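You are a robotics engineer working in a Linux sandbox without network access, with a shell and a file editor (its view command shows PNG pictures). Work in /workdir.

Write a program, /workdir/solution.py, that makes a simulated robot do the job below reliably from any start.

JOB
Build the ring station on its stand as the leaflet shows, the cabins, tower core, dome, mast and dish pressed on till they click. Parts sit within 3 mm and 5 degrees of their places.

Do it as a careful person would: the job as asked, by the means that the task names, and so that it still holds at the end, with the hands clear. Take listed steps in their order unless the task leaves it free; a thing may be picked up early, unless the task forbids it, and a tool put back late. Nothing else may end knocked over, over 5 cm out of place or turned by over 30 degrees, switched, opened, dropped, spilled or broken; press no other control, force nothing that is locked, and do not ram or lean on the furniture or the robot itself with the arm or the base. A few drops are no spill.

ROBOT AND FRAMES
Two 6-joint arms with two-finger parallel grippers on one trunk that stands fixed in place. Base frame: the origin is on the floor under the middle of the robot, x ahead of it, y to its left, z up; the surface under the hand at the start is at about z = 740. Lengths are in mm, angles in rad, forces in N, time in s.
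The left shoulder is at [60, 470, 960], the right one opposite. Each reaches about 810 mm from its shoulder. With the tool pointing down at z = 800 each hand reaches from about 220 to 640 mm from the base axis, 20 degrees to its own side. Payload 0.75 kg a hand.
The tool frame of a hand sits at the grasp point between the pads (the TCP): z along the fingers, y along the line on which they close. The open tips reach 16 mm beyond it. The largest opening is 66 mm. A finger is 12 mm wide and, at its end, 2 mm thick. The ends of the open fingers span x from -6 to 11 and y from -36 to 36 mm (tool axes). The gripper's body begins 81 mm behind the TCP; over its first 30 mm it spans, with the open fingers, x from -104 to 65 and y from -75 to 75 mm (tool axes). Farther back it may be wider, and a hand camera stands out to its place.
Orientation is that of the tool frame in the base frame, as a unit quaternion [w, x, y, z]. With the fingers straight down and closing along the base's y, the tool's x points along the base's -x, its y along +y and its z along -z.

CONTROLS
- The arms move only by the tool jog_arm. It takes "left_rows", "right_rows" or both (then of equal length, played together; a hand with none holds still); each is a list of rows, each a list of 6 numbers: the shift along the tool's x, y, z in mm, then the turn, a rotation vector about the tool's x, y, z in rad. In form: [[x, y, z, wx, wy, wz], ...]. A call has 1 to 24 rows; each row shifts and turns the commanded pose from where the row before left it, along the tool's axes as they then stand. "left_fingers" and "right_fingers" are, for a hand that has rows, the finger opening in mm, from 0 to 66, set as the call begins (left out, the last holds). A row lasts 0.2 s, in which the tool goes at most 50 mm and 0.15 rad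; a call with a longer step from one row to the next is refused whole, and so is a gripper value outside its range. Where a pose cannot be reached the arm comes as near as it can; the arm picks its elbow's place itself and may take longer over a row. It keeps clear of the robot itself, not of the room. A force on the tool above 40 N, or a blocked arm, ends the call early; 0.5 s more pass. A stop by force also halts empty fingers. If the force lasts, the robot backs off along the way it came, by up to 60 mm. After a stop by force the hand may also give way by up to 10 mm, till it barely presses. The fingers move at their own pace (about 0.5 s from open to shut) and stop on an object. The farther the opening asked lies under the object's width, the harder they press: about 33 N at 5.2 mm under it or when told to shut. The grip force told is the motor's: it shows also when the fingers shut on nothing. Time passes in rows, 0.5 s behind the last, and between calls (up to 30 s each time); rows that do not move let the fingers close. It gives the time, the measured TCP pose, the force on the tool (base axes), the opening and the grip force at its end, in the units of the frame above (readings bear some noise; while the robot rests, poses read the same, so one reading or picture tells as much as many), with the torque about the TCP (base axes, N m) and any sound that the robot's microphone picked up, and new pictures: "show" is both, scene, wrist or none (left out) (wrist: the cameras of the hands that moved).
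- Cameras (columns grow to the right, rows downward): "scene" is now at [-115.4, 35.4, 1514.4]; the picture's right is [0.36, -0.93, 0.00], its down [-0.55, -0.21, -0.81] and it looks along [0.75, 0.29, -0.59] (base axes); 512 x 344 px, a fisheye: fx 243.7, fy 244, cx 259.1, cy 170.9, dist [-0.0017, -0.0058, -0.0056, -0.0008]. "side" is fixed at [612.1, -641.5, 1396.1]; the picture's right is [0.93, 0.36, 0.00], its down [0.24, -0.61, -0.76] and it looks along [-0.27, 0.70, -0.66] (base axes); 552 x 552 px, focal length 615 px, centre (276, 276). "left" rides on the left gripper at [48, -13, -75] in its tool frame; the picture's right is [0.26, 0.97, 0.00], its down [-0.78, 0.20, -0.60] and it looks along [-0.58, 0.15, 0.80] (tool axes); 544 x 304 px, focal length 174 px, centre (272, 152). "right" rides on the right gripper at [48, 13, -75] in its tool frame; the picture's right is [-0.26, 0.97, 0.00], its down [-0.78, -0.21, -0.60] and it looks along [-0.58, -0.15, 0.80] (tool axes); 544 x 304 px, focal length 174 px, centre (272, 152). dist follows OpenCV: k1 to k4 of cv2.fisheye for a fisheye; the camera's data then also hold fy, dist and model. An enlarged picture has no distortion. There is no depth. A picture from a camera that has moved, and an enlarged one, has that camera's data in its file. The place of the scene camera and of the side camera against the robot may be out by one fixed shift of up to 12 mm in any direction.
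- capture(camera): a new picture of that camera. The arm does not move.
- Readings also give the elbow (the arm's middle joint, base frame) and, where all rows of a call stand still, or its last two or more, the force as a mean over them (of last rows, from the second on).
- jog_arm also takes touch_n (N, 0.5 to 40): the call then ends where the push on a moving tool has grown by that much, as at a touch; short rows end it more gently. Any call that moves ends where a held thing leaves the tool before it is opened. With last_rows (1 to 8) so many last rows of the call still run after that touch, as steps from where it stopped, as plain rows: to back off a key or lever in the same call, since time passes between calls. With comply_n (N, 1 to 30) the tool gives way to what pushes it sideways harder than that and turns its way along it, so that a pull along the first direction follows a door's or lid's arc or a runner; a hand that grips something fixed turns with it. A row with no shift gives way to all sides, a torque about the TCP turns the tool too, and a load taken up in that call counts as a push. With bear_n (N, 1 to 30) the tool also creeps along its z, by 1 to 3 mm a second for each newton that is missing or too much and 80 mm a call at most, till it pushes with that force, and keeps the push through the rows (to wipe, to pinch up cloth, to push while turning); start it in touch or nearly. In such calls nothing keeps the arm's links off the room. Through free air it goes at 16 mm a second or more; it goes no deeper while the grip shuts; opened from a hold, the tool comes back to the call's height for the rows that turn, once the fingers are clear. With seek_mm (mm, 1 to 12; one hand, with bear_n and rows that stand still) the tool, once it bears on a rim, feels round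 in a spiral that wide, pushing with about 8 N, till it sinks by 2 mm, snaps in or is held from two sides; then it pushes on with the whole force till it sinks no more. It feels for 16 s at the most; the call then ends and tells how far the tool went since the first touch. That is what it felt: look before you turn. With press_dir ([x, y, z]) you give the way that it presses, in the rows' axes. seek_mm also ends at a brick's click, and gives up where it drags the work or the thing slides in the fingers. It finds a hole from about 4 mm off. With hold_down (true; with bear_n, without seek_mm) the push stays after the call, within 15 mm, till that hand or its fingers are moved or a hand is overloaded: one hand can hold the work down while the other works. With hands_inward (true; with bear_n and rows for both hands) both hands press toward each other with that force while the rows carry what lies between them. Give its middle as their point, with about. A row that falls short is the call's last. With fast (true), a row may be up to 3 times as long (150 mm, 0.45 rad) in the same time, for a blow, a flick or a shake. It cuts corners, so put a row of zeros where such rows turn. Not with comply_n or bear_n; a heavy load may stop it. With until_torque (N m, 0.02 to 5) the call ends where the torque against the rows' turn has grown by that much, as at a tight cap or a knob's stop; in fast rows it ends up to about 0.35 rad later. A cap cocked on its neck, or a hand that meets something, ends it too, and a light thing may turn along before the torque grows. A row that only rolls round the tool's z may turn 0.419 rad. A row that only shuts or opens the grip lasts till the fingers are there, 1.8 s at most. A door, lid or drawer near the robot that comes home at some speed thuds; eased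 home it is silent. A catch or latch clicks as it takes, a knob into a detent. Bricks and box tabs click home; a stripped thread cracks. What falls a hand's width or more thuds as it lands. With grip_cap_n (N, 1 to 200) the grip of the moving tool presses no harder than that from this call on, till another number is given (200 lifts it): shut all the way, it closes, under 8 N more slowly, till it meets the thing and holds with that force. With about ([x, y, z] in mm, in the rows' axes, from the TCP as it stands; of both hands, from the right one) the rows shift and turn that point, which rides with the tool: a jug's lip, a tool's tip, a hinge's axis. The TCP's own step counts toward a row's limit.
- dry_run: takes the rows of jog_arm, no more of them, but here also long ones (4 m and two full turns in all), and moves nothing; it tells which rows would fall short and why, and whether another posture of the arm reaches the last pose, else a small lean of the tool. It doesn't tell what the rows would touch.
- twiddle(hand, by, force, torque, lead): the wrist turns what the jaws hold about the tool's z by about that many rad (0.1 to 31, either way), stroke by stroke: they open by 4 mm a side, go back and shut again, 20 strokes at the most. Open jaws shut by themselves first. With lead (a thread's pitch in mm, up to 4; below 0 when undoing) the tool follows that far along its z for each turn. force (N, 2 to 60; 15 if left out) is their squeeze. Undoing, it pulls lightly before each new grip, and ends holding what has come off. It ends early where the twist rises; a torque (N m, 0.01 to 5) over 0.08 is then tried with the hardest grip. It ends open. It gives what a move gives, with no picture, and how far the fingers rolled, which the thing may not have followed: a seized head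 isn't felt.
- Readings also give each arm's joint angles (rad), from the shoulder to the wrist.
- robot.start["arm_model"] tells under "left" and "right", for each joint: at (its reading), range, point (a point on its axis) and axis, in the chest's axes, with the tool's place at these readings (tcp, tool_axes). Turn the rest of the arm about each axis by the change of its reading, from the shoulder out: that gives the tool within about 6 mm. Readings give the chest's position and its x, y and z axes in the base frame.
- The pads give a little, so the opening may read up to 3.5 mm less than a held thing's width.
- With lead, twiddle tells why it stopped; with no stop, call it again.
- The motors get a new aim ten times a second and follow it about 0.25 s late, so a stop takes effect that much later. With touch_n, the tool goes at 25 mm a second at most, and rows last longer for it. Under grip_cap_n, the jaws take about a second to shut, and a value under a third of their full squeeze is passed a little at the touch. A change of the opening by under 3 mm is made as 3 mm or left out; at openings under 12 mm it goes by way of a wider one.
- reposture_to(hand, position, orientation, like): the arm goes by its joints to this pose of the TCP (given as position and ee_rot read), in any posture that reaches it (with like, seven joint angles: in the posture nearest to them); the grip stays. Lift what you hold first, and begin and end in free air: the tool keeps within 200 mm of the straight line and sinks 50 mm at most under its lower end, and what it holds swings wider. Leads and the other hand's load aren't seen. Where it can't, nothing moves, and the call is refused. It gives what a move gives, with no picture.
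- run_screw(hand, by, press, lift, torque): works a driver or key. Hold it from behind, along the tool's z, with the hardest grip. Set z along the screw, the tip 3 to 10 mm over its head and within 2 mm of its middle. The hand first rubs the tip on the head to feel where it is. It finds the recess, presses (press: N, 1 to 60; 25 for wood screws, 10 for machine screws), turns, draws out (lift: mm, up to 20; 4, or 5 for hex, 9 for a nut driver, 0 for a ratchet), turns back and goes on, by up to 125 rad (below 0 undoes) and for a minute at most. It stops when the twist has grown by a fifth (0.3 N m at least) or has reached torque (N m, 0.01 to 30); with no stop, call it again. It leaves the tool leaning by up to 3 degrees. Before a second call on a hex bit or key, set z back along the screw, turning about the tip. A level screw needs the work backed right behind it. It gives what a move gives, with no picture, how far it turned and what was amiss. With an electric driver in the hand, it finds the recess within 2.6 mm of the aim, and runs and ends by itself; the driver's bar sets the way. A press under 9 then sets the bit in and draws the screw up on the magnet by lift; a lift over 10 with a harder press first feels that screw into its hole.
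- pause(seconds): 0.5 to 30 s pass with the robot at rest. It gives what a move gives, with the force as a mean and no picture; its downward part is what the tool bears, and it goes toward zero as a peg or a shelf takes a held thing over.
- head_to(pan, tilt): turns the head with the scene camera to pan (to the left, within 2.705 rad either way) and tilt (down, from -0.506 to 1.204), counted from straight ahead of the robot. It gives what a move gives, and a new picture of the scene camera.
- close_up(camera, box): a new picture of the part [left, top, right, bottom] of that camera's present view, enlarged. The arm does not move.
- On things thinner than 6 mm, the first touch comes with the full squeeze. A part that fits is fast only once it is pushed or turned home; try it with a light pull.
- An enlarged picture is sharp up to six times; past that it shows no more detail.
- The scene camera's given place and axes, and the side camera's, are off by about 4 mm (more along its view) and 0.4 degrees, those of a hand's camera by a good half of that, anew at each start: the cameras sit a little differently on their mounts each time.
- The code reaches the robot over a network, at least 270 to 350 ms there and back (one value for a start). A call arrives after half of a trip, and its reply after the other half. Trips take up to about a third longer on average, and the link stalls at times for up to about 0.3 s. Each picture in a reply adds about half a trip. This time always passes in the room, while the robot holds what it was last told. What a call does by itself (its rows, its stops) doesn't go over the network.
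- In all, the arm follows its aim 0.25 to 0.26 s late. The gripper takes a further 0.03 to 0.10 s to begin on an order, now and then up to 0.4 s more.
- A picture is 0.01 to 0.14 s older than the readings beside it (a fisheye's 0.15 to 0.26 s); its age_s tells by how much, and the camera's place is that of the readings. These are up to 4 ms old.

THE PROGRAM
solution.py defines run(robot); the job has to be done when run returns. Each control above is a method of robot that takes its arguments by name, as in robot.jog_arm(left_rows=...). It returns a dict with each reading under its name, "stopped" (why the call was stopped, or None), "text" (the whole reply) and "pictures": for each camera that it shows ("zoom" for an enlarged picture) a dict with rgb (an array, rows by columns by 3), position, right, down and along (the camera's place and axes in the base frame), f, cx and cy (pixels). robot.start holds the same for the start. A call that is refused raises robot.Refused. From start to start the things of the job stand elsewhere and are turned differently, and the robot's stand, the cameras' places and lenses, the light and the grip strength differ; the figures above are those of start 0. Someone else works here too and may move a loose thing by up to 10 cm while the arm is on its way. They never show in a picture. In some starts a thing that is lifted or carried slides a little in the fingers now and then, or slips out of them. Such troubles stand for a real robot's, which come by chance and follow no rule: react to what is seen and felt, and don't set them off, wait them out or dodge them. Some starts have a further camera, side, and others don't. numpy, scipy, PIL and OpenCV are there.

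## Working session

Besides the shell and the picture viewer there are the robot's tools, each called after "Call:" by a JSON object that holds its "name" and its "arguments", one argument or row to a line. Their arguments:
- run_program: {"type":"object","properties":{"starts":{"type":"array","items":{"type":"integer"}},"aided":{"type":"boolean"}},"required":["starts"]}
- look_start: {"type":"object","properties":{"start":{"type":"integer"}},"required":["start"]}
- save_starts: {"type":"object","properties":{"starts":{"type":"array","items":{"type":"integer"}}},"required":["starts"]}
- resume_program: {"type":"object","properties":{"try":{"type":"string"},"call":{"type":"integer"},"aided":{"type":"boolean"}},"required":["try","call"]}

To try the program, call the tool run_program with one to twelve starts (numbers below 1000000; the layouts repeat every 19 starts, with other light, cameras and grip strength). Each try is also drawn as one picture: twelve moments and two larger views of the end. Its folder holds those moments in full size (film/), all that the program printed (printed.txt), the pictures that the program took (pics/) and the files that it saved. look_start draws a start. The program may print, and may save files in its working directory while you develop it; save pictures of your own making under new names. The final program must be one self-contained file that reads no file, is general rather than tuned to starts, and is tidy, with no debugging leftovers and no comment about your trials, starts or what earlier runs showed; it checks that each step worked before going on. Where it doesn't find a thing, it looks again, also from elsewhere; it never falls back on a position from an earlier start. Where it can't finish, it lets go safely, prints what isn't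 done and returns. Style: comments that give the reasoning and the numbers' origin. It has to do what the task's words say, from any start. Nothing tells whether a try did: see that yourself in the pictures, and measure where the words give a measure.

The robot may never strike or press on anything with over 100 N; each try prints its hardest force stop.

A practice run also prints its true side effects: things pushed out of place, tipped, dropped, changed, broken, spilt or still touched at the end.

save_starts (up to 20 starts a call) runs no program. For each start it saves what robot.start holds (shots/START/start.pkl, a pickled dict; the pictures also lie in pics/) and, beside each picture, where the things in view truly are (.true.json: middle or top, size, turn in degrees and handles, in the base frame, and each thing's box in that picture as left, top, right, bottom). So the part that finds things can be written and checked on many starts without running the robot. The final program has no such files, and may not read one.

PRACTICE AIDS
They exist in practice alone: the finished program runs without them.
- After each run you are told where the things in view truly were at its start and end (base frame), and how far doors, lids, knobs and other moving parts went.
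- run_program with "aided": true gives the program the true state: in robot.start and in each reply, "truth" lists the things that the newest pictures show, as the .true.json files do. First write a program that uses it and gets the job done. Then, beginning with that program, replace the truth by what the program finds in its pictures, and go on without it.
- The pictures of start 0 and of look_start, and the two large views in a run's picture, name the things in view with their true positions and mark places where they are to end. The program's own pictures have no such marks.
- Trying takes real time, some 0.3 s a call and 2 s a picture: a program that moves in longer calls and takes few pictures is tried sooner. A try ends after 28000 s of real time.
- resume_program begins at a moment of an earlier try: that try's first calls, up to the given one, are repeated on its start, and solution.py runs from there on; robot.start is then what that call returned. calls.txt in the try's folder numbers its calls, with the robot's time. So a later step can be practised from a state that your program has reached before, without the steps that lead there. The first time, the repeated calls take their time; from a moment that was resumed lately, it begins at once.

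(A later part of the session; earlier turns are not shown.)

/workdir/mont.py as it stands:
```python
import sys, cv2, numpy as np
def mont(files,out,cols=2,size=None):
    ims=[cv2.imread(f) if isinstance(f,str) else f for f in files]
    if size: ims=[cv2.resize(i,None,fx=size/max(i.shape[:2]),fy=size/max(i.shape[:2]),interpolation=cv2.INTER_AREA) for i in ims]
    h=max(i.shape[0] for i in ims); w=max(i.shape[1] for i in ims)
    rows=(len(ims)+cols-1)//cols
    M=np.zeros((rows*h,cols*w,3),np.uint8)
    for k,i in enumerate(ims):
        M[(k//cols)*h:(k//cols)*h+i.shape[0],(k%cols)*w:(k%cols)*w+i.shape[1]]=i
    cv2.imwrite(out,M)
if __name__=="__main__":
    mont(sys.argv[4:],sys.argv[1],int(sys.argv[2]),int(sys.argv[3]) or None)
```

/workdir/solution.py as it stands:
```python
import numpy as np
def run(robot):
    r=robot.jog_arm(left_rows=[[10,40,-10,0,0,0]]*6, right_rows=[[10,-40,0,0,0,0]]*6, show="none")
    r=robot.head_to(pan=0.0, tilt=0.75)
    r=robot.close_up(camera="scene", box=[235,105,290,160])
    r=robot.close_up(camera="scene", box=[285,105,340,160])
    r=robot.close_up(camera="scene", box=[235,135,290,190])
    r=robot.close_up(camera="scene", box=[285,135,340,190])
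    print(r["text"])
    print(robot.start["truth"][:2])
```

View /tmp/m.png

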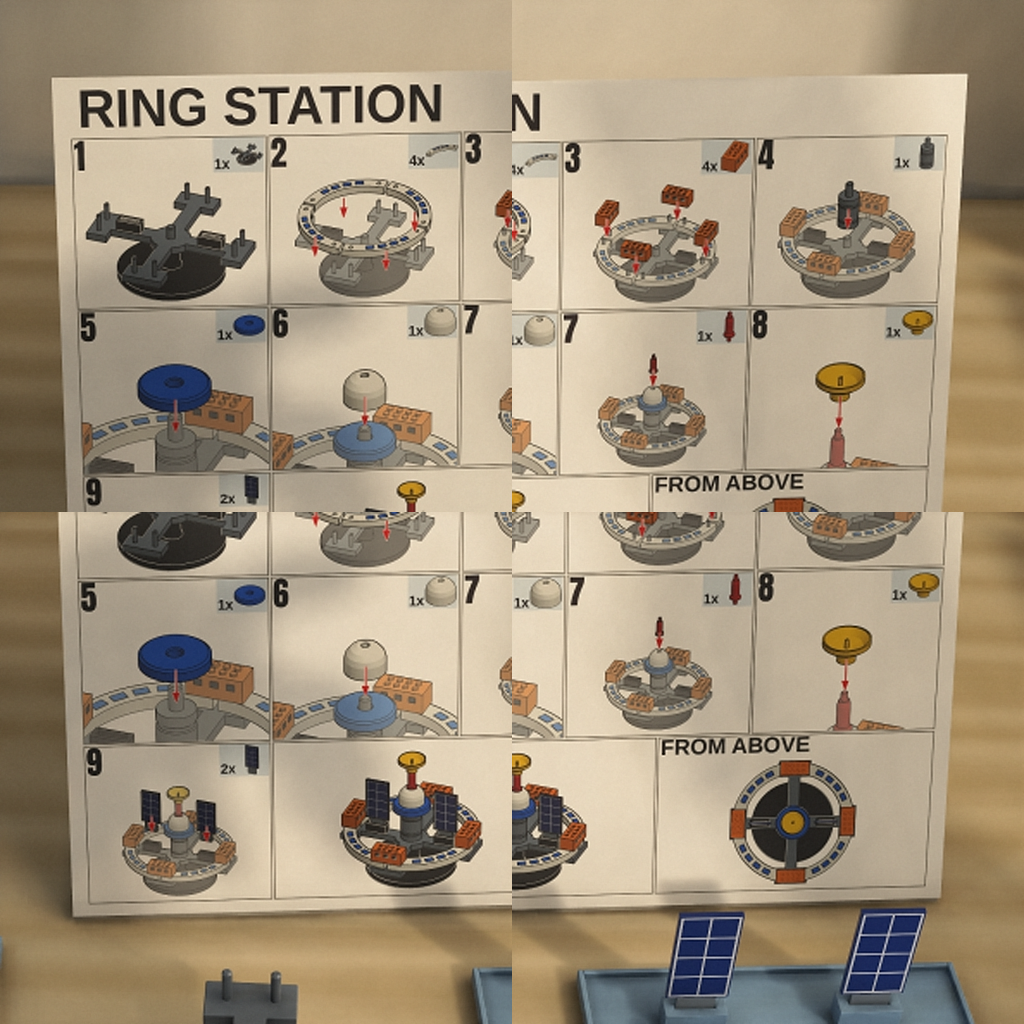

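```bash
cd /workdir; mkdir -p dev; cat > dev/base0.py <<'EOF'
import numpy as np, pickle, time, os
from scipy.spatial.transform import Rotation as Rot
np.set_printoptions(precision=2,suppress=True,linewidth=200)
def rv(v): return Rot.from_rotvec(v).as_matrix()
def vr(R): return Rot.from_matrix(R).as_rotvec()
def pose(R=np.eye(3),p=(0,0,0)):
    T=np.eye(4);T[:3,:3]=R;T[:3,3]=p;return T
inv=np.linalg.inv
DOWN=np.diag([-1.,1,-1])
def tool(p,yaw=0,lean=0):
    # lean>0: fingers point toward tool -x (away from the camera side)
    return pose(rv([0,0,np.radians(yaw)])@DOWN@rv([0,-np.radians(lean),0]),p)
class Bot:
    def __init__(s,robot):
        s.r=robot; s.last=robot.start; s.log=[]
        s.cmd={h:s.read(h) for h in('left','right')}
    def read(s,h,r=None):
        r=r or s.last; q=r[h+'_ee_rot']
        return pose(Rot.from_quat([*q[1:],q[0]]).as_matrix(),r[h+'_position'])
    def call(s,name,tag='',**k):
        r=getattr(s.r,name)(**k)
        if 'left_position' in r: s.last=r
        s.log.append(dict(name=name,tag=tag,args=k,cmd={h:s.cmd[h].copy() for h in s.cmd},r={a:b for a,b in r.items() if a!='pictures'},state={a:b for a,b in s.last.items() if a not in('pictures','text','arm_model')},pics={c:{a:b for a,b in p.items() if a!='rgb'} for c,p in r.get('pictures',{}).items()}))
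        return r
    def rows(s,A,B,step=30,turn=0.12):
        D=inv(A)@B; w=vr(D[:3,:3])
        n=int(max(1,np.ceil(np.linalg.norm(D[:3,3])/step),np.ceil(np.linalg.norm(w)/turn)))
        out=[];P=np.eye(4)
        for i in range(1,n+1):
            Q=pose(rv(w*i/n),D[:3,3]*i/n); d=inv(P)@Q; P=Q
            out.append([*map(float,d[:3,3]),*map(float,vr(d[:3,:3]))])
        return out
    def go(s,h,T,fingers=None,step=30,still=0,tag='',**k):
        rows=s.rows(s.cmd[h],T,step)+[[0.]*6]*still
        s.cmd[h]=T.copy()
        while rows:
            a={h+'_rows':rows[:24]}; rows=rows[24:]
            if fingers is not None: a[h+'_fingers']=fingers
            r=s.call('jog_arm',tag=tag,show='none',**a,**k)
            if r['stopped']: print('STOP',r['stopped'])
        return r
    def err(s,h,T=None):
        T=s.cmd[h] if T is None else T; M=s.read(h)
        return np.r_[M[:3,3]-T[:3,3],np.degrees(vr(M[:3,:3]@T[:3,:3].T))]
    def save(s): pickle.dump(s.log,open('log.pkl','wb'))
EOF
cat dev/base0.py > solution.py; cat >> solution.py <<'EOF'
def run(robot):
    b=Bot(robot); t0=time.time()
    print(os.getcwd(), os.cpu_count())
    b.go('left',tool([280,330,1000]))
    h='right'
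    b.go(h,tool([400,-130,930]))
    def P(tag): print(tag,b.last['time_s'],b.err(h),b.last[h+'_wrist_force'],b.last[h+'_wrist_torque'],np.array(b.last[h+'_joint angles']))
    P('arrive')
    for i in range(3):
        b.go(h,b.cmd[h]); P('zero')
    b.call('pause',seconds=5);P('pause')
    for ax in range(3):
        for sg in (1,-1):
            for i in range(6):
                T=b.cmd[h].copy();T[ax,3]+=sg*2
                b.go(h,T);P('ax%d %d'%(ax,sg))
    print(time.time()-t0)
    def side(p,w):
        c=robot.start['pictures']['side'];d=np.array(p)-c['position']
        u=c['cx']+c['f']*(d@c['right'])/(d@c['along']);v=c['cy']+c['f']*(d@c['down'])/(d@c['along'])
        b.call('close_up',camera='side',box=[max(0,u-w),max(0,v-w),min(552,u+w),min(552,v+w)])
    # gripper seen from the side camera
    for yaw,op in ((20,66),(-70,66),(110,20),(20,0)):
        b.go(h,tool([420,-170,900],yaw),fingers=op,still=3);side([420,-170,960],110)
    b.go(h,tool([420,-170,900],20),fingers=66,still=3)
    for op in (66,45,30,18,8,0):
        b.go(h,b.cmd[h],fingers=op,still=3);b.call('capture',camera=h);print(op,b.last[h+'_opening'],b.last[h+'_gripper_force'])
    r=b.call('close_up',camera=h,box=[172,52,372,252]);print({k:(v if k!='rgb' else v.shape) for k,v in r["pictures"]["zoom"].items()},r.keys())
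    r=b.call('close_up',camera=h,box=[172,100,372,200]);print({k:(v if k!='rgb' else v.shape) for k,v in r["pictures"]["zoom"].items()},r['text'])
    print(time.time()-t0)
    b.save()
EOF
```

```text
(no output)
```

Call:
{"name": "run_program", "arguments": {
  "starts": [0],
  "aided": true
}}

```text
start 0: the program ran to its end; ended at 87 s after 66 calls; force stops 0; side effects: none; picture: runs/004_start0/film.png
truly, at the start (base frame, mm): station stand middle [431.0, -8.0, 773.0], turned 87.0 degrees; ring segment middle [625.0, 283.0, 745.0], turned 60.0 degrees; cabin middle [546.0, 162.0, 754.0], turned -90.0 degrees; ring segment middle [492.0, 276.0, 750.0], turned -90.0 degrees; cabin middle [482.0, 162.0, 754.0], turned -90.0 degrees; ring segment middle [434.0, 276.0, 750.0], turned -90.0 degrees; cabin middle [418.0, 162.0, 754.0], turned -90.0 degrees; ring segment middle [376.0, 276.0, 750.0], turned -90.0 degrees; cabin middle [354.0, 162.0, 754.0], turned -90.0 degrees; deck ring middle [474.0, -258.0, 750.0], turned -21.0 degrees; solar panel middle [537.0, -187.0, 785.0], turned -88.0 degrees; solar panel middle [540.0, -277.0, 785.0], turned -88.0 degrees; tower core middle [487.0, -167.0, 759.0], turned -118.0 degrees; dome middle [402.0, -197.0, 756.0], turned 81.0 degrees; mast middle [417.0, -249.0, 751.0], turned -97.0 degrees; radar dish middle [344.0, -210.0, 754.0], turned -17.0 degrees
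truly, at the end (base frame, mm): station stand middle [431.0, -8.0, 773.0], turned 87.0 degrees; ring segment middle [625.0, 283.0, 745.0], turned 60.0 degrees; cabin middle [546.0, 162.0, 754.0], turned -90.0 degrees; ring segment middle [492.0, 276.0, 750.0], turned -90.0 degrees; cabin middle [482.0, 162.0, 754.0], turned -90.0 degrees; ring segment middle [434.0, 276.0, 750.0], turned -90.0 degrees; cabin middle [418.0, 162.0, 754.0], turned -90.0 degrees; ring segment middle [376.0, 276.0, 750.0], turned -90.0 degrees; cabin middle [354.0, 162.0, 754.0], turned -90.0 degrees; deck ring middle [474.0, -258.0, 750.0], turned -21.0 degrees; solar panel middle [537.0, -187.0, 785.0], turned -88.0 degrees; solar panel middle [540.0, -277.0, 785.0], turned -88.0 degrees; tower core middle [487.0, -167.0, 759.0], turned -118.0 degrees; dome middle [402.0, -197.0, 756.0], turned 81.0 degrees; mast middle [417.0, -249.0, 751.0], turned -97.0 degrees; radar dish middle [344.0, -210.0, 754.0], turned -17.0 degrees
35 0.79]
ax1 -1 37.0 [-1.1   1.6  -7.1  -0.46  0.8  -0.11] [7.5, 9.0, 0.2] [-0.15, 0.19, -0.03] [0.79 0.5  0.   1.32 0.01 1.34 0.79]
ax1 -1 38.1 [-1.7   1.8  -8.1  -0.57  0.92  0.  ] [9.1, 9.0, -1.5] [-0.13, 0.22, -0.02] [0.79 0.49 0.   1.33 0.01 1.34 0.79]
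ax2 1 39.1 [-1.1   1.   -8.5  -0.46  0.8   0.  ] [6.6, 6.8, -2.4] [0.2, -0.11, -0.03] [0.79 0.49 0.   1.33 0.01 1.34 0.79]
ax2 1 40.1 [ -1.5    0.3  -10.1   -0.69   1.03   0.  ] [4.3, 5.1, -3.1] [0.19, -0.16, -0.01] [0.79 0.49 0.   1.33 0.01 1.34 0.79]
ax2 1 41.2 [ -2.1   -0.3  -11.2   -0.8    1.15   0.  ] [0.6, 1.6, -4.8] [0.25, -0.13, -0.05] [0.79 0.49 0.   1.33 0.   1.35 0.79]
ax2 1 42.2 [ -1.7   -0.2  -11.7   -0.8    1.15   0.  ] [0.8, 1.9, -5.0] [0.24, -0.12, -0.04] [0.79 0.48 0.   1.33 0.   1.35 0.79]
ax2 1 43.2 [ -1.9   -0.1  -12.    -0.8    1.15   0.  ] [1.7, 1.1, -4.7] [0.24, -0.15, -0.02] [0.79 0.48 0.   1.32 0.   1.36 0.79]
ax2 1 44.3 [ -2.    -0.3  -12.2   -0.8    1.15   0.  ] [1.9, 2.6, -4.8] [0.19, -0.13, -0.04] [0.79 0.48 0.   1.32 0.   1.36 0.79]
ax2 -1 45.3 [-1.9  -0.2  -9.7  -0.8   1.03  0.  ] [5.9, 5.7, -2.1] [-0.05, 0.06, -0.01] [0.79 0.48 0.   1.32 0.   1.36 0.79]
ax2 -1 46.3 [-1.5   0.   -7.6  -0.57  0.92  0.  ] [3.6, 4.0, -1.4] [-0.17, 0.19, -0.03] [0.79 0.48 0.   1.32 0.   1.36 0.79]
ax2 -1 47.3 [-0.8   1.2  -5.4  -0.46  0.69  0.  ] [4.6, 3.9, -0.5] [-0.13, 0.23, -0.04] [0.79 0.48 0.   1.32 0.   1.36 0.79]
ax2 -1 48.4 [-0.1   1.6  -3.1  -0.23  0.46  0.  ] [4.5, 4.8, 1.1] [-0.17, 0.17, -0.03] [0.79 0.48 0.   1.32 0.   1.35 0.79]
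ax2 -1 49.4 [ 0.3   1.5  -2.   -0.11  0.34  0.  ] [4.0, 4.7, 0.9] [-0.15, 0.2, -0.01] [0.79 0.48 0.   1.32 0.   1.35 0.78]
ax2 -1 50.4 [-0.1   1.1  -1.9  -0.11  0.34  0.  ] [5.7, 5.2, 1.2] [-0.16, 0.23, -0.01] [0.79 0.48 0.   1.33 0.   1.34 0.78]
36.070133209228516
66 66.0 0.0
45 45.0 0.0
30 30.0 0.1
18 18.0 0.1
8 8.0 0.0
0 0.0 25.8
{'position': array([ 370.8, -174. ,  971.9]), 'right': array([-0.09,  1.  , -0.  ]), 'down': array([0.8 , 0.07, 0.59]), 'along': array([ 0.59,  0.05, -0.81]), 'f': 264.8, 'cx': 272.0, 'cy': 152.0, 'age_s': 0.018, 'rgb': (304, 544, 3)} dict_keys(['stopped', 'text', '1.52 times; it has an f, cx and cy of its own', 'truth', 'pictures'])
{'position': array([ 370.8, -174. ,  972. ]), 'right': array([-0.09,  1.  , -0.  ]), 'down': array([0.8 , 0.07, 0.59]), 'along': array([ 0.59,  0.05, -0.81]), 'f': 473.9, 'cx': 272.0, 'cy': 157.4, 'age_s': 0.023, 'rgb': (304, 544, 3)} 2.72 times; it has an f, cx and cy of its own
70.46131086349487
```

```bash
cd /workdir; cut -c1-110 runs/004_start0/printed.txt | head -32; ls runs/004_start0 runs/004_start0/pics | grep -v json | tr '\n' ' '; P=runs/004_start0/pics; python3 mont.py /tmp/m.png 2 0 $(ls $P/*zoom.png | head -4);python3 mont.py /tmp/m2.png 2 0 $(ls $P/*right.png | tail -6)
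```

```text
/workdir/runs/004_start0 2
arrive 4.3 [ 0.1  -0.6   5.4   0.46 -0.34  0.  ] [0.8, 1.6, 3.7] [-0.19, 0.12, 0.02] [0.78 0.46 0.   1.34 0.  
zero 5.3 [ 0.2  -0.5   4.9   0.46 -0.34  0.  ] [0.4, 0.8, 2.3] [-0.2, 0.13, 0.02] [0.78 0.46 0.   1.34 0.   1.
zero 6.4 [ 0.   -0.7   4.7   0.46 -0.34  0.  ] [0.1, -0.9, 3.3] [-0.2, 0.14, 0.01] [0.78 0.46 0.   1.34 0.   1
zero 7.4 [-0.1  -0.7   4.4   0.46 -0.34  0.  ] [0.1, 1.0, 2.1] [-0.19, 0.15, -0.01] [0.78 0.46 0.   1.34 0.   
pause 13.2 [-0.2  -0.8   3.1   0.34 -0.11  0.  ] [-1.3, -0.3, 2.7] [-0.14, 0.09, -0.02] [0.78 0.46 0.   1.34 0
ax0 1 14.2 [-2.3  -1.    1.8   0.34  0.    0.11] [-5.4, -5.1, 0.4] [0.01, -0.07, -0.01] [0.78 0.46 0.   1.34 0
ax0 1 15.2 [-1.6  -0.2   1.6   0.46 -0.11  0.11] [-6.8, -6.4, -1.7] [0.11, -0.19, 0.0] [0.78 0.47 0.   1.33 0.
ax0 1 16.3 [-1.3  -0.9   2.2   0.34 -0.11  0.11] [-7.8, -5.6, -2.3] [0.12, -0.24, -0.01] [0.78 0.48 0.   1.32 
ax0 1 17.3 [-1.   -1.1   2.1   0.34 -0.11  0.  ] [-6.6, -7.2, -2.1] [0.16, -0.23, -0.02] [0.77 0.48 0.   1.31 
ax0 1 18.3 [-0.2  -0.6   2.2   0.34 -0.11  0.  ] [-7.8, -7.2, -1.5] [0.15, -0.23, -0.04] [0.77 0.49 0.   1.3  
ax0 1 19.4 [-0.5  -0.2   2.2   0.34 -0.11  0.  ] [-7.9, -7.4, -1.2] [0.12, -0.19, -0.03] [0.77 0.49 0.   1.29 
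ax0 -1 20.4 [ 2.   -0.4   2.1   0.34 -0.11  0.  ] [0.4, -0.1, 1.1] [-0.02, -0.02, 0.05] [0.77 0.5  0.   1.29 0
ax0 -1 21.4 [ 3.1  -1.1   0.5   0.23  0.11  0.11] [4.0, 3.1, 2.0] [-0.23, 0.16, 0.04] [0.77 0.5  0.   1.29 0. 
ax0 -1 22.5 [ 2.1  -1.4  -3.    0.    0.34  0.11] [5.5, 4.7, 1.3] [-0.24, 0.15, 0.03] [0.77 0.49 0.   1.31 0.0
ax0 -1 23.5 [ 2.2  -0.9  -4.4  -0.23  0.46  0.11] [5.5, 6.3, 1.0] [-0.19, 0.15, 0.02] [0.77 0.49 0.   1.31 0.0
ax0 -1 24.6 [ 2.2  -0.8  -6.1  -0.34  0.69  0.23] [8.7, 6.8, 1.3] [-0.24, 0.15, 0.0] [0.78 0.49 0.   1.32 0.01
ax0 -1 25.6 [ 3.2  -1.3  -6.9  -0.46  0.8   0.11] [9.0, 8.1, -0.7] [-0.21, 0.17, 0.0] [0.78 0.49 0.   1.32 0.0
ax1 1 26.6 [ 1.7  -1.6  -6.8  -0.46  0.8   0.23] [6.6, 6.2, 0.3] [-0.2, 0.16, 0.02] [0.78 0.49 0.   1.32 0.01 
ax1 1 27.7 [ 0.   -2.   -6.6  -0.46  0.69  0.23] [-0.2, -0.6, -1.6] [-0.05, -0.01, 0.01] [0.79 0.49 0.   1.32 
ax1 1 28.7 [ 1.   -1.9  -3.9  -0.11  0.46  0.23] [-3.9, -3.3, -3.9] [0.15, -0.22, 0.02] [0.79 0.49 0.   1.31 0
ax1 1 29.8 [ 1.9  -1.9  -1.1   0.23  0.23  0.23] [-4.9, -5.9, -1.4] [0.12, -0.21, 0.02] [0.79 0.49 0.   1.31 0
ax1 1 30.8 [ 1.9  -1.9   1.2   0.34  0.    0.11] [-6.5, -7.1, -2.3] [0.17, -0.2, -0.02] [0.79 0.49 0.   1.3  0
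ax1 1 31.9 [ 1.2  -1.2   2.1   0.34 -0.11  0.11] [-7.4, -7.2, 0.2] [0.2, -0.2, 0.01] [0.8  0.5  0.   1.29 0.01
ax1 -1 32.9 [ 1.3   0.8   2.1   0.34 -0.11  0.11] [2.6, 3.5, 0.6] [0.04, -0.05, 0.0] [0.8  0.5  0.   1.29 0.01
ax1 -1 33.9 [0.3  2.   0.6  0.23 0.11 0.11] [3.5, 4.1, 2.0] [-0.19, 0.14, 0.0] [0.8  0.5  0.   1.29 0.01 1.35 
ax1 -1 35.0 [ 0.1   1.6  -1.8  -0.11  0.46  0.  ] [5.9, 5.8, 1.1] [-0.17, 0.17, -0.02] [0.79 0.5  0.   1.3  0.
ax1 -1 36.0 [-0.7   1.5  -4.6  -0.34  0.57 -0.11] [6.6, 7.7, 0.8] [-0.16, 0.21, 0.01] [0.79 0.5  0.   1.31 0.0
ax1 -1 37.0 [-1.1   1.6  -7.1  -0.46  0.8  -0.11] [7.5, 9.0, 0.2] [-0.15, 0.19, -0.03] [0.79 0.5  0.   1.32 0.
ax1 -1 38.1 [-1.7   1.8  -8.1  -0.57  0.92  0.  ] [9.1, 9.0, -1.5] [-0.13, 0.22, -0.02] [0.79 0.49 0.   1.33 0
ax2 1 39.1 [-1.1   1.   -8.5  -0.46  0.8   0.  ] [6.6, 6.8, -2.4] [0.2, -0.11, -0.03] [0.79 0.49 0.   1.33 0.0
ax2 1 40.1 [ -1.5    0.3  -10.1   -0.69   1.03   0.  ] [4.3, 5.1, -3.1] [0.19, -0.16, -0.01] [0.79 0.49 0.   1
runs/004_start0: calls.txt film film.png log.pkl pics printed.txt solution.py  runs/004_start0/pics: 000_left.png 000_right.png 000_scene.png 000_side.png 053_zoom.png 056_zoom.png 060_zoom.png 063_zoom.png 066_right.png 069_right.png 071_right.png 073_right.png 076_right.png 078_right.png 079_zoom.png 080_zoom.png 
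```

View /tmp/m.png

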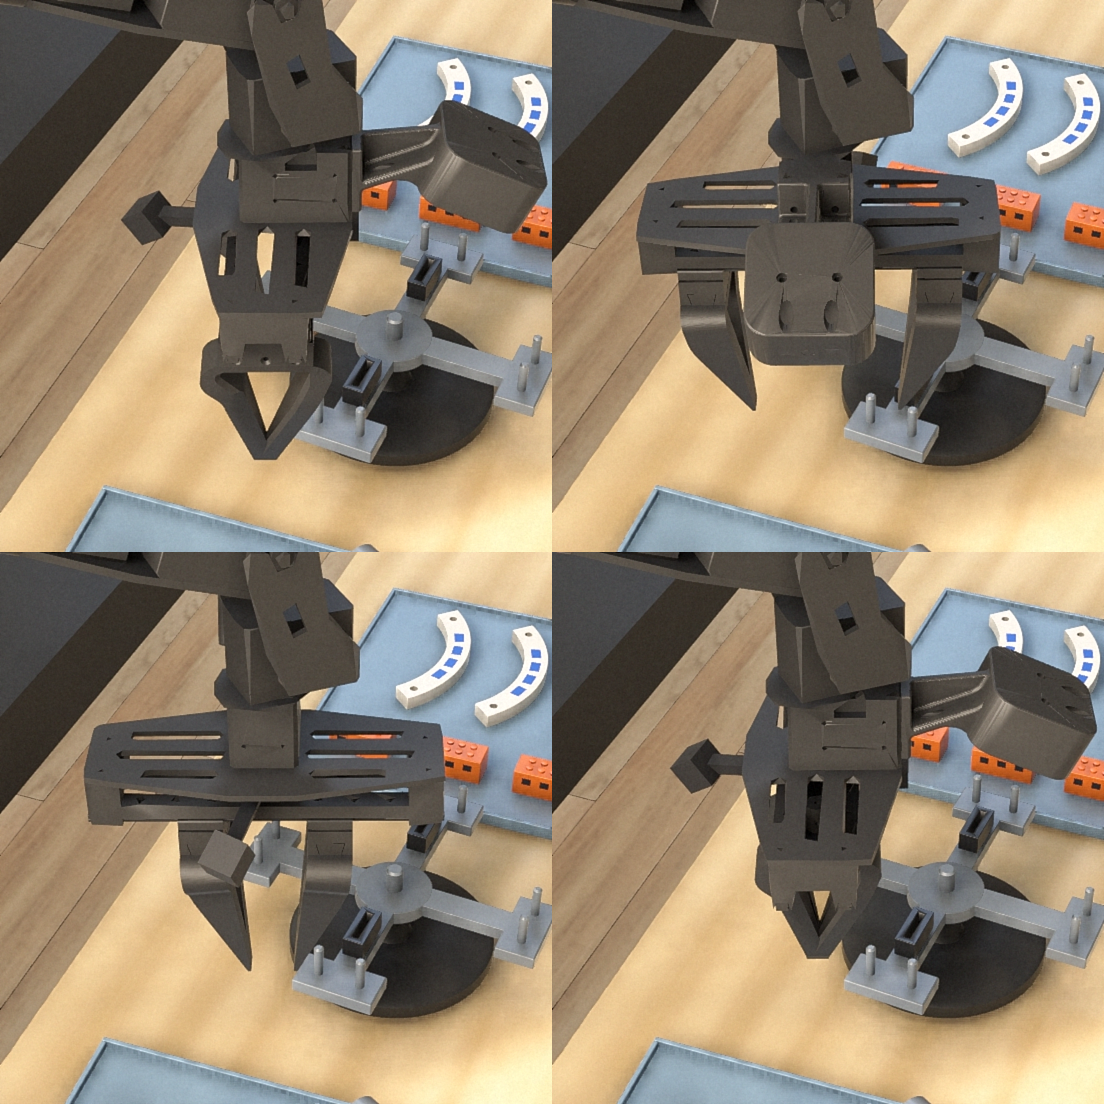

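View /tmp/m2.png

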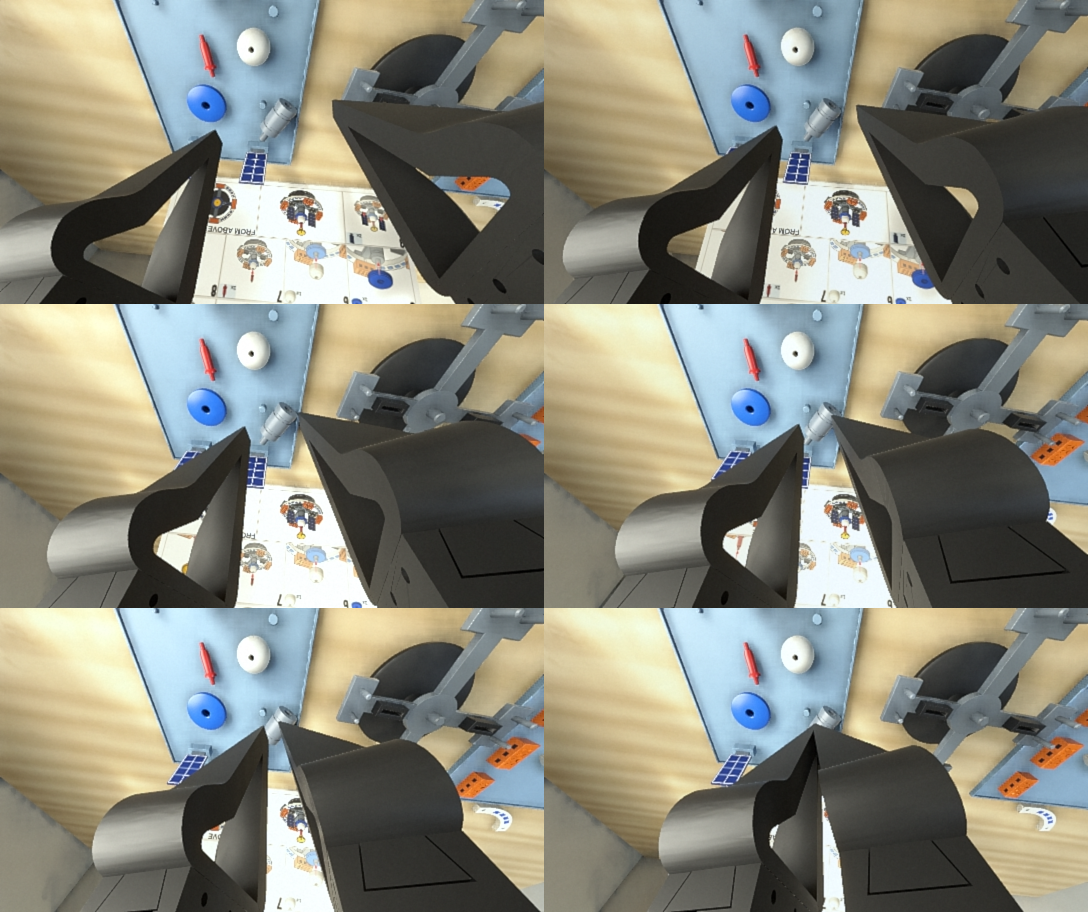

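```bash
cd /workdir; cat > dev/kin.py <<'EOF'
import numpy as np
from scipy.spatial.transform import Rotation as Rot
def rv(v): return Rot.from_rotvec(v).as_matrix()
def vr(R): return Rot.from_matrix(R).as_rotvec()
def pose(R=np.eye(3),p=(0,0,0)):
    T=np.eye(4);T[:3,:3]=R;T[:3,3]=p;return T
inv=np.linalg.inv
USE=[0,1,3,4,5,6]
class Kin:
    def __init__(s,start,h):
        m=start['arm_model'][h]; c=np.array(start['chest position'],float)
        s.at=np.array(m['at'])[USE]; s.pt=np.array(m['point'])[USE]+c; s.ax=np.array(m['axis'])[USE]
        s.ax/=np.linalg.norm(s.ax,axis=1)[:,None]
        R=np.array(m['tool_axes']).T; U,_,V=np.linalg.svd(R)
        s.T0=pose(U@V,np.array(m['tcp'])+c); s.rng=np.array(m['range'])[USE]
    def fk(s,q,jac=False):
        T=np.eye(4); A=[];P=[]
        for i in range(6):
            A.append(T[:3,:3]@s.ax[i]);P.append(T[:3,:3]@s.pt[i]+T[:3,3])
            R=rv(s.ax[i]*(q[i]-s.at[i])); T=T@pose(R,s.pt[i]-R@s.pt[i])
        T=T@s.T0
        if not jac: return T
        A=np.array(A);P=np.array(P)
        return T,np.vstack([np.cross(A,T[:3,3]-P).T,A.T])
    def ik(s,T,q):
        q=np.array(q,float)
        for i in range(30):
            F,J=s.fk(q,True); e=np.r_[T[:3,3]-F[:3,3],vr(T[:3,:3]@F[:3,:3].T)]
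            q+=np.linalg.solve(J,e)
            if np.abs(e).max()<1e-6: break
        return q
def read(r,h):
    q=r[h+'_ee_rot']; return pose(Rot.from_quat([*q[1:],q[0]]).as_matrix(),r[h+'_position'])
EOF
cat > /tmp/a.py <<'EOF'
import sys; sys.path.insert(0,'/workdir/dev')
from kin import *; import pickle
np.set_printoptions(precision=1,suppress=True,linewidth=200)
st=pickle.load(open('/workdir/shots/0/start.pkl','rb')); L=pickle.load(open('/workdir/runs/004_start0/log.pkl','rb'))
h='right';K=Kin(st,h)
X=[];Y=[]
for e in L[1:]:
    if e['name'] not in('jog_arm','pause'): continue
    r=e['r']; q=np.array(r[h+'_joint angles'])[USE]; M=read(r,h)
    qm=K.ik(M,q); qc=K.ik(e['cmd'][h],q); T,J=K.fk(qm,True)
    tau=J.T@np.r_[np.array(r[h+'_wrist_force'])/1000,r[h+'_wrist_torque']]
    X.append(qm-qc);Y.append(tau)
    if len(X)%2 or len(X)>42: print(r['time_s'],(qm-q)*1000,(qm-qc)*1000,np.round(tau*10,1))
X=np.array(X);Y=np.array(Y)
for j in range(6):
    p=np.polyfit(X[:,j],Y[:,j],1);print(j,np.round(p,2).tolist(),np.std(Y[:,j]-np.polyval(p,X[:,j])).round(3))
EOF
python3 /tmp/a.py
```

```text
4.3 [-0.3 -0.2 -0.3 -0.9 -0.3  0.4] [ -1.6 -12.6   2.3   1.5   0.5  -2. ] [  2.9 -16.  -13.2   0.6  -1.3  -0.2]
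6.4 [-0.3 -0.1  0.9 -0.9 -0.7  0.4] [ -1.6 -12.5   4.5   1.5  -1.9  -2. ] [ -3.3 -13.3  -5.8  -1.8   3.5  -0.1]
13.2 [-0.8  1.4 -1.4  0.5  1.4 -0.4] [-2.1 -9.   4.2  2.9 -0.8 -2.7] [  3.2 -11.   -3.2   1.1   3.9   0.2]
15.2 [-0.3 -0.4  2.3  2.  -2.9 -1.3] [  0.3 -10.8  12.3   4.4  -8.6  -2.8] [ 1.2  8.7 27.9 -0.1 16.5 -0. ]
17.3 [ 1.3 -1.4  2.2  0.6 -0.3  0.7] [ -1.4 -11.   11.    3.   -5.7  -2. ] [-2.8 10.1 29.4 -1.5 16.7  0.2]
19.4 [ 1.2  0.3 -0.9  0.6  0.1  1.6] [-0.8 -7.6  5.1  3.  -3.2 -1.4] [ 0.5  6.7 29.9 -0.1 19.4  0.3]
21.4 [-0.1 -0.6  0.   2.   1.4 -1. ] [ -7.8   3.9  -8.1   4.4   2.9 -10.8] [ -2.3  -8.5 -16.5  -1.6  -7.3  -0.4]
23.5 [ 0.8  0.4  1.4 -1.6  0.8  0.2] [-5.6 13.  -6.6  2.8  2.  -8.3] [  3.4  -5.3 -23.    1.  -14.2  -0.2]
25.6 [-0.  -0.9  1.3 -0.2  0.3  0. ] [ -8.3  21.6 -12.1   4.2   6.1 -11.3] [ -2.7   1.6 -28.3  -1.3 -21.5   0. ]
27.7 [ 0.1  0.   0.  -1.5 -0.8 -0.6] [-4.1 10.6  5.1  2.9 -1.5 -8.8] [-1.3  8.2  6.4 -1.   1.4 -0.1]
29.8 [-1.9  0.3 -0.4  1.4  0.2 -2.2] [ -7.8   0.8   2.4   5.8  -3.2 -13.2] [-3.   6.9 22.2 -2.  12.9 -0.2]
31.9 [ 0.  -0.   0.6 -1.6 -1.2  0.5] [-4.6 -5.8  2.6  2.8 -2.4 -7.2] [ 1.5 -0.9 23.8  0.5 17.8 -0.1]
33.9 [-0.4 -0.1  0.9 -0.1 -2.1 -0.3] [ 0.7  4.3 -9.3  4.3  3.5 -2.2] [  1.7  -9.  -17.8   0.4  -8.4   0. ]
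36.0 [ 1.1 -0.7  1.7 -1.4 -0.6  1.5] [ 2.  13.9 -7.3  3.   4.7  3.3] [  3.4  -4.8 -27.    1.7 -17.6  -0.1]
38.1 [-0.4 -0.4  0.9  0.  -1.1 -0.4] [ 3.4 20.2 -5.5  4.4  3.7  2.3] [ -0.9   4.8 -28.3   0.5 -23.1   0.2]
40.1 [-0.8  1.6 -2.9 -0.   1.6 -0.8] [ 0.9 20.5  0.9  4.4 -0.2 -0.1] [  2.5  10.  -11.7   1.3 -15.9   0.1]
42.2 [-1.3  1.8 -2.1  1.9  2.4 -1.2] [ 0.4 21.8  4.3  4.4 -2.  -0.5] [ 3.3 20.8  6.6  2.4 -6.6  0.4]
44.3 [-1.   0.8 -0.5  1.9  1.8 -0.9] [ 0.7 20.8  7.5  4.3 -4.3 -0.2] [ 1.9 19.8  3.   1.4 -8.9  0.4]
46.3 [-1.3  0.3  1.5  1.9 -1.4 -1.2] [ 0.4 15.3  0.8  4.3  2.2 -0.5] [ 1.   7.7 -7.8  0.8 -8.2  0.3]
48.4 [-0.4  0.4 -0.4  0.5  0.6  0. ] [ 1.3 12.3 -9.6  2.9  5.8  0.7] [  0.6  -4.8 -18.4   0.5 -10.7   0.3]
50.4 [ 0.9 -0.5  1.6  0.5 -0.4  0.2] [ 0.6  8.  -6.8  2.9  4.4 -0.1] [ -1.9  -5.5 -21.6  -0.2 -12.6   0.1]
57.2 [-1.3  0.3  0.6  0.6 -1.5 -0.8] [-0.8 17.8 -4.5  2.8 -0.2 -0.9] [  1.2   8.   -9.7   0.9 -11.    0.1]
63.3 [-0.2 -1.5  1.1 -0.5 -0.3  0.4] [ -0.1  14.   -1.    3.3  -0.5 354.8] [  0.3  13.3  -6.1   1.2 -11.    0.2]
65.3 [-0.3 -2.1  3.   0.6 -2.  -0.1] [-0.3 12.5  0.8  3.4 -2.1  9.4] [-0.8  9.3 -6.9  0.4 -8.8  0.5]
70.0 [-0.4  0.4  0.4 -0.1 -0.1 -0.9] [-0.1 12.6 -2.1  2.6  1.9 -1.6] [  5.   -0.3 -18.6   2.7 -12.    0.1]
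72.5 [ 0.2 -0.9  1.5 -0.1 -1.7  0. ] [ 0.5 11.3 -1.   1.6  0.4 -0.7] [-0.5  8.6  5.  -0.4 -1.8 -0. ]
74.2 [ 0.4 -0.5 -1.3 -0.1  0.7  0.3] [ 0.7 11.7 -3.8  1.6  2.8 -0.5] [-2.4  8.3  4.7 -1.3 -2.1 -0.1]
76.5 [ 0.3  1.4 -2.2 -1.1  1.7  0.1] [ 0.6 11.6 -4.7  1.6  3.8 -0.6] [-2.6  0.5 -7.1 -1.5 -6.3 -0.3]
78.8 [-0.   0.9 -1.7 -1.1  1.7 -0.2] [ 0.2 11.  -4.2  1.6  3.8 -0.9] [-0.5  2.8 -7.7 -0.6 -8.2 -0.1]
81.1 [-0.   0.6 -2.  -1.1  2.3 -0.2] [ 0.2 10.8 -4.5  1.6  4.3 -0.9] [-1.2  4.6 -6.4 -1.1 -6.7 -0.3]
83.5 [-0.2 -1.2  0.3 -0.3 -0.9 -0.6] [ 0.1  9.  -2.2  2.4  1.1 -1.4] [-2.9 13.4  7.9 -1.1 -0.6  0.2]
85.8 [-0.4 -0.2  0.9 -0.3 -0.5 -0.8] [-0.1  8.  -1.6  2.4  1.5 -1.5] [  0.7  -1.4 -10.8  -0.2  -7.1   0.2]
0 [24.79, 0.06] 0.24
1 [28.53, 0.06] 0.844
2 [222.07, -0.29] 1.144
3 [10.34, -0.02] 0.125
4 [-236.0, -0.37] 0.827
5 [0.06, 0.01] 0.023
```

```bash
cd /workdir; cat > dev/base1.py <<'EOF'
import numpy as np, pickle, time, os
from scipy.spatial.transform import Rotation as Rot
np.set_printoptions(precision=2,suppress=True,linewidth=200)
def rv(v): return Rot.from_rotvec(v).as_matrix()
def vr(R): return Rot.from_matrix(R).as_rotvec()
def pose(R=np.eye(3),p=(0,0,0)):
    T=np.eye(4);T[:3,:3]=R;T[:3,3]=p;return T
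inv=np.linalg.inv
DOWN=np.diag([-1.,1,-1])
USE=[0,1,3,4,5,6]
def Rz(a): c,s=np.cos(a),np.sin(a); return np.array([[c,-s,0],[s,c,0],[0,0,1.]])
def Ry(a): c,s=np.cos(a),np.sin(a); return np.array([[c,0,s],[0,1.,0],[-s,0,c]])
def tool(p,yaw=0,lean=0):
    return pose(Rz(np.radians(yaw))@DOWN@Ry(-np.radians(lean)),p)
L1=np.hypot(300,60);OFF=np.arctan2(60,300);L2=300.;L3=199.7
LO=np.array([-3.054,-1.815,0.2,-3.054,-1.83,-3.054]);HI=np.array([3.054,1.22,3.1,3.054,2.199,3.054])
def fk(h,q):
    sg=1 if h=='right' else -1
    A=Rz(sg*q[0]);F=A@Ry(q[1]+q[2]);R=F@Rz(sg*q[3])@Ry(q[4])@Rz(sg*q[5])
    return pose(R,np.array([60,-470*sg,960.])+L1*(A@Ry(q[1]+OFF))[:,2]+L2*F[:,2]+L3*R[:,2])
def ik(h,T):
    sg=1 if h=='right' else -1
    w=T[:3,3]-L3*T[:3,2]-np.array([60,-470*sg,960.]);d=np.linalg.norm(w)
    if d>L1+L2-1: return None
    psi=np.arctan2(w[1],w[0]);e=np.arccos((d*d-L1*L1-L2*L2)/(2*L1*L2))
    a=np.arccos(w[2]/d)-np.arctan2(L2*np.sin(e),L1+L2*np.cos(e))
    M=(Rz(psi)@Ry(a+e)).T@T[:3,:3]
    return np.array([sg*psi,a-OFF,e+OFF,sg*np.arctan2(M[1,2],M[0,2]),np.arccos(np.clip(M[2,2],-1,1)),sg*np.arctan2(M[2,1],-M[2,0])])
def jac(h,q):
    T=fk(h,q);J=np.zeros((6,6))
    for i in range(6):
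        d=np.zeros(6);d[i]=1e-5;U=fk(h,q+d);J[:,i]=np.r_[U[:3,3]-T[:3,3],vr(U[:3,:3]@T[:3,:3].T)]/1e-5
    return J
def read(r,h):
    q=r[h+'_ee_rot']; return pose(Rot.from_quat([*q[1:],q[0]]).as_matrix(),r[h+'_position'])
def joints(r,h):
    q=np.array(r[h+'_joint angles'])[USE];J=jac(h,q)[:3]
    e=np.array(r[h+'_position'])-fk(h,q)[:3,3]
    return q+J.T@np.linalg.solve(J@J.T+np.eye(3)*1e4,e)
class Bot:
    def __init__(s,robot):
        s.r=robot; s.last=robot.start; s.log=[]
        s.cmd={h:read(s.last,h) for h in('left','right')}
    def read(s,h): return read(s.last,h)
    def call(s,name,tag='',**k):
        r=getattr(s.r,name)(**k)
        if 'left_position' in r: s.last=r
        s.log.append(dict(name=name,tag=tag,args=k,cmd={h:s.cmd[h].copy() for h in s.cmd},r={a:b for a,b in r.items() if a!='pictures'},state={a:b for a,b in s.last.items() if a not in('pictures','text','arm_model')},pics=r.get('pictures',{})))
        return r
    def path(s,h,Ts,fingers=None,still=0,tag='',**k):
        rows=[];P=s.cmd[h]
        for Q in Ts:
            d=inv(P)@Q;P=Q;rows.append([*map(float,d[:3,3]),*map(float,vr(d[:3,:3]))])
        rows+=[[0.]*6]*still
        s.cmd[h]=P.copy()
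        while rows:
            a={h+'_rows':rows[:24]}; rows=rows[24:]
            if fingers is not None: a[h+'_fingers']=fingers
            r=s.call('jog_arm',tag=tag,show='none',**a,**k)
            if r['stopped']: print('STOP',r['stopped'])
        return r
    def go(s,h,T,step=35,**k):
        A=s.cmd[h];D=inv(A)@T;w=vr(D[:3,:3])
        n=int(max(1,np.ceil(np.linalg.norm(D[:3,3])/step),np.ceil(np.linalg.norm(w)/.13)))
        return s.path(h,[A@pose(rv(w*i/n),D[:3,3]*i/n) for i in range(1,n+1)],**k)
    def save(s): pickle.dump(s.log,open('log.pkl','wb'))
def project(c,p):
    d=np.array(p)-c['position'];z=d@c['along']
    return np.array([c['cx']+c['f']*(d@c['right'])/z,c['cy']+c['f']*(d@c['down'])/z]),z
def wristcam(h,T):
    sg=1 if h=='right' else -1
    C=np.array([[-.26*sg,.97,0],[-.78,-.205*sg,-.6],[-.58,-.15*sg,.8]]).T
    U,_,V=np.linalg.svd(C);M=T@pose(U@V,[48,13*sg,-75])
    return dict(position=M[:3,3],right=M[:3,0],down=M[:3,1],along=M[:3,2],f=174.2,cx=272,cy=152)
EOF
cat dev/base1.py > solution.py; cat >> solution.py <<'EOF'
def run(robot):
    b=Bot(robot); t0=time.time(); print(t0)
    st=int(os.getcwd().split('start')[-1])
    T=robot.start['truth']
    b.go('left',tool([280,330,1000]))
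    h='right'
    if st==1:
        print(b.call('dry_run',right_rows=[[0,0,10,0,0,0],[-900,0,0,0,0,0]]))
        for P in (tool([400,-130,900]),tool([470,-40,900],45,30)):
            b.go(h,P)
            r=b.call('reposture_to',hand=h,position=list(P[:3,3]),orientation=list(np.roll(Rot.from_matrix(P[:3,:3]).as_quat(),1)));print(r['text'])
            q0=ik(h,P)
            for j,a in ((0,.004),(1,.010),(2,.008),(3,.008),(4,.008),(5,.008)):
                for k in [2,3,4,2,0,-1,-2,-3,-4,-2,0]:
                    q=q0.copy();q[j]+=a*k
                    b.path(h,[fk(h,q)],tag='j%d'%j)
    else:
        def look(h,p,yaw,lean,back,w):
            P=tool(p,yaw,lean)@pose(np.eye(3),[0,0,-back])
            if ik(h,P) is None: print('unreachable',p);return
            b.go(h,P,still=2)
            b.call('capture',camera=h)
            (u,v),z=project(wristcam(h,b.read(h)),p);w=174*w/z
            b.call('close_up',tag=name,camera=h,box=[max(0,u-w*1.79),max(0,v-w),min(544,u+w*1.79),min(304,v+w)])
        def up(h):
            P=b.cmd[h].copy();P[2,3]=900;b.go(h,P)
        for t in T:
            name=t['name'];p=np.array(t['centre'])
            if name in('dome','mast','radar dish','deck ring','tower core'):
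                for yaw,lean,back in((30,0,60),(60,30,75)):
                    up(h);P=tool(p,yaw,lean)@pose(np.eye(3),[0,0,-130]);b.go(h,P)
                    look(h,p,yaw,lean,back+(35 if p[0]>470 else 0),42)
            if name=='solar panel':
                up(h);look(h,p,0,30,110,60)
        up(h)
        for t in T:
            name=t['name'];p=np.array(t['centre'])
            if name=='station stand':
                for yaw,lean,back in((45,20,100),(10,30,110),(80,35,110),(45,45,110)):
                    look(h,p,yaw,lean,back,100)
                    for d in([80,0],[0,80],[-80,0],[0,-80],[0,0]):
                        if yaw!=45: continue
                        (u,v),z=project(wristcam(h,b.read(h)),p+Rz(np.radians(t['yaw']))@[*d,20]);w=174*35/z
                        if 0<u<544 and 0<v<200: b.call('close_up',tag=name,camera=h,box=[max(0,u-w*1.79),max(0,v-w),min(544,u+w*1.79),min(304,v+w)])
        b.go(h,tool([280,-330,1000]))
        h='left';n=0
        for t in T:
            name=t['name'];p=np.array(t['centre'])
            if name in('cabin','ring segment') and 400<p[0]<500:
                for yaw,lean,back in((-30,0,60),(-80,30,75)):
                    up(h);P=tool(p,yaw,lean)@pose(np.eye(3),[0,0,-130]);b.go(h,P)
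                    look(h,p,yaw,lean,back,42 if name=='cabin' else 70)
        b.go(h,tool([280,330,1000]))
    print(time.time()-t0)
    b.save()
EOF
```

```text
(no output)
```

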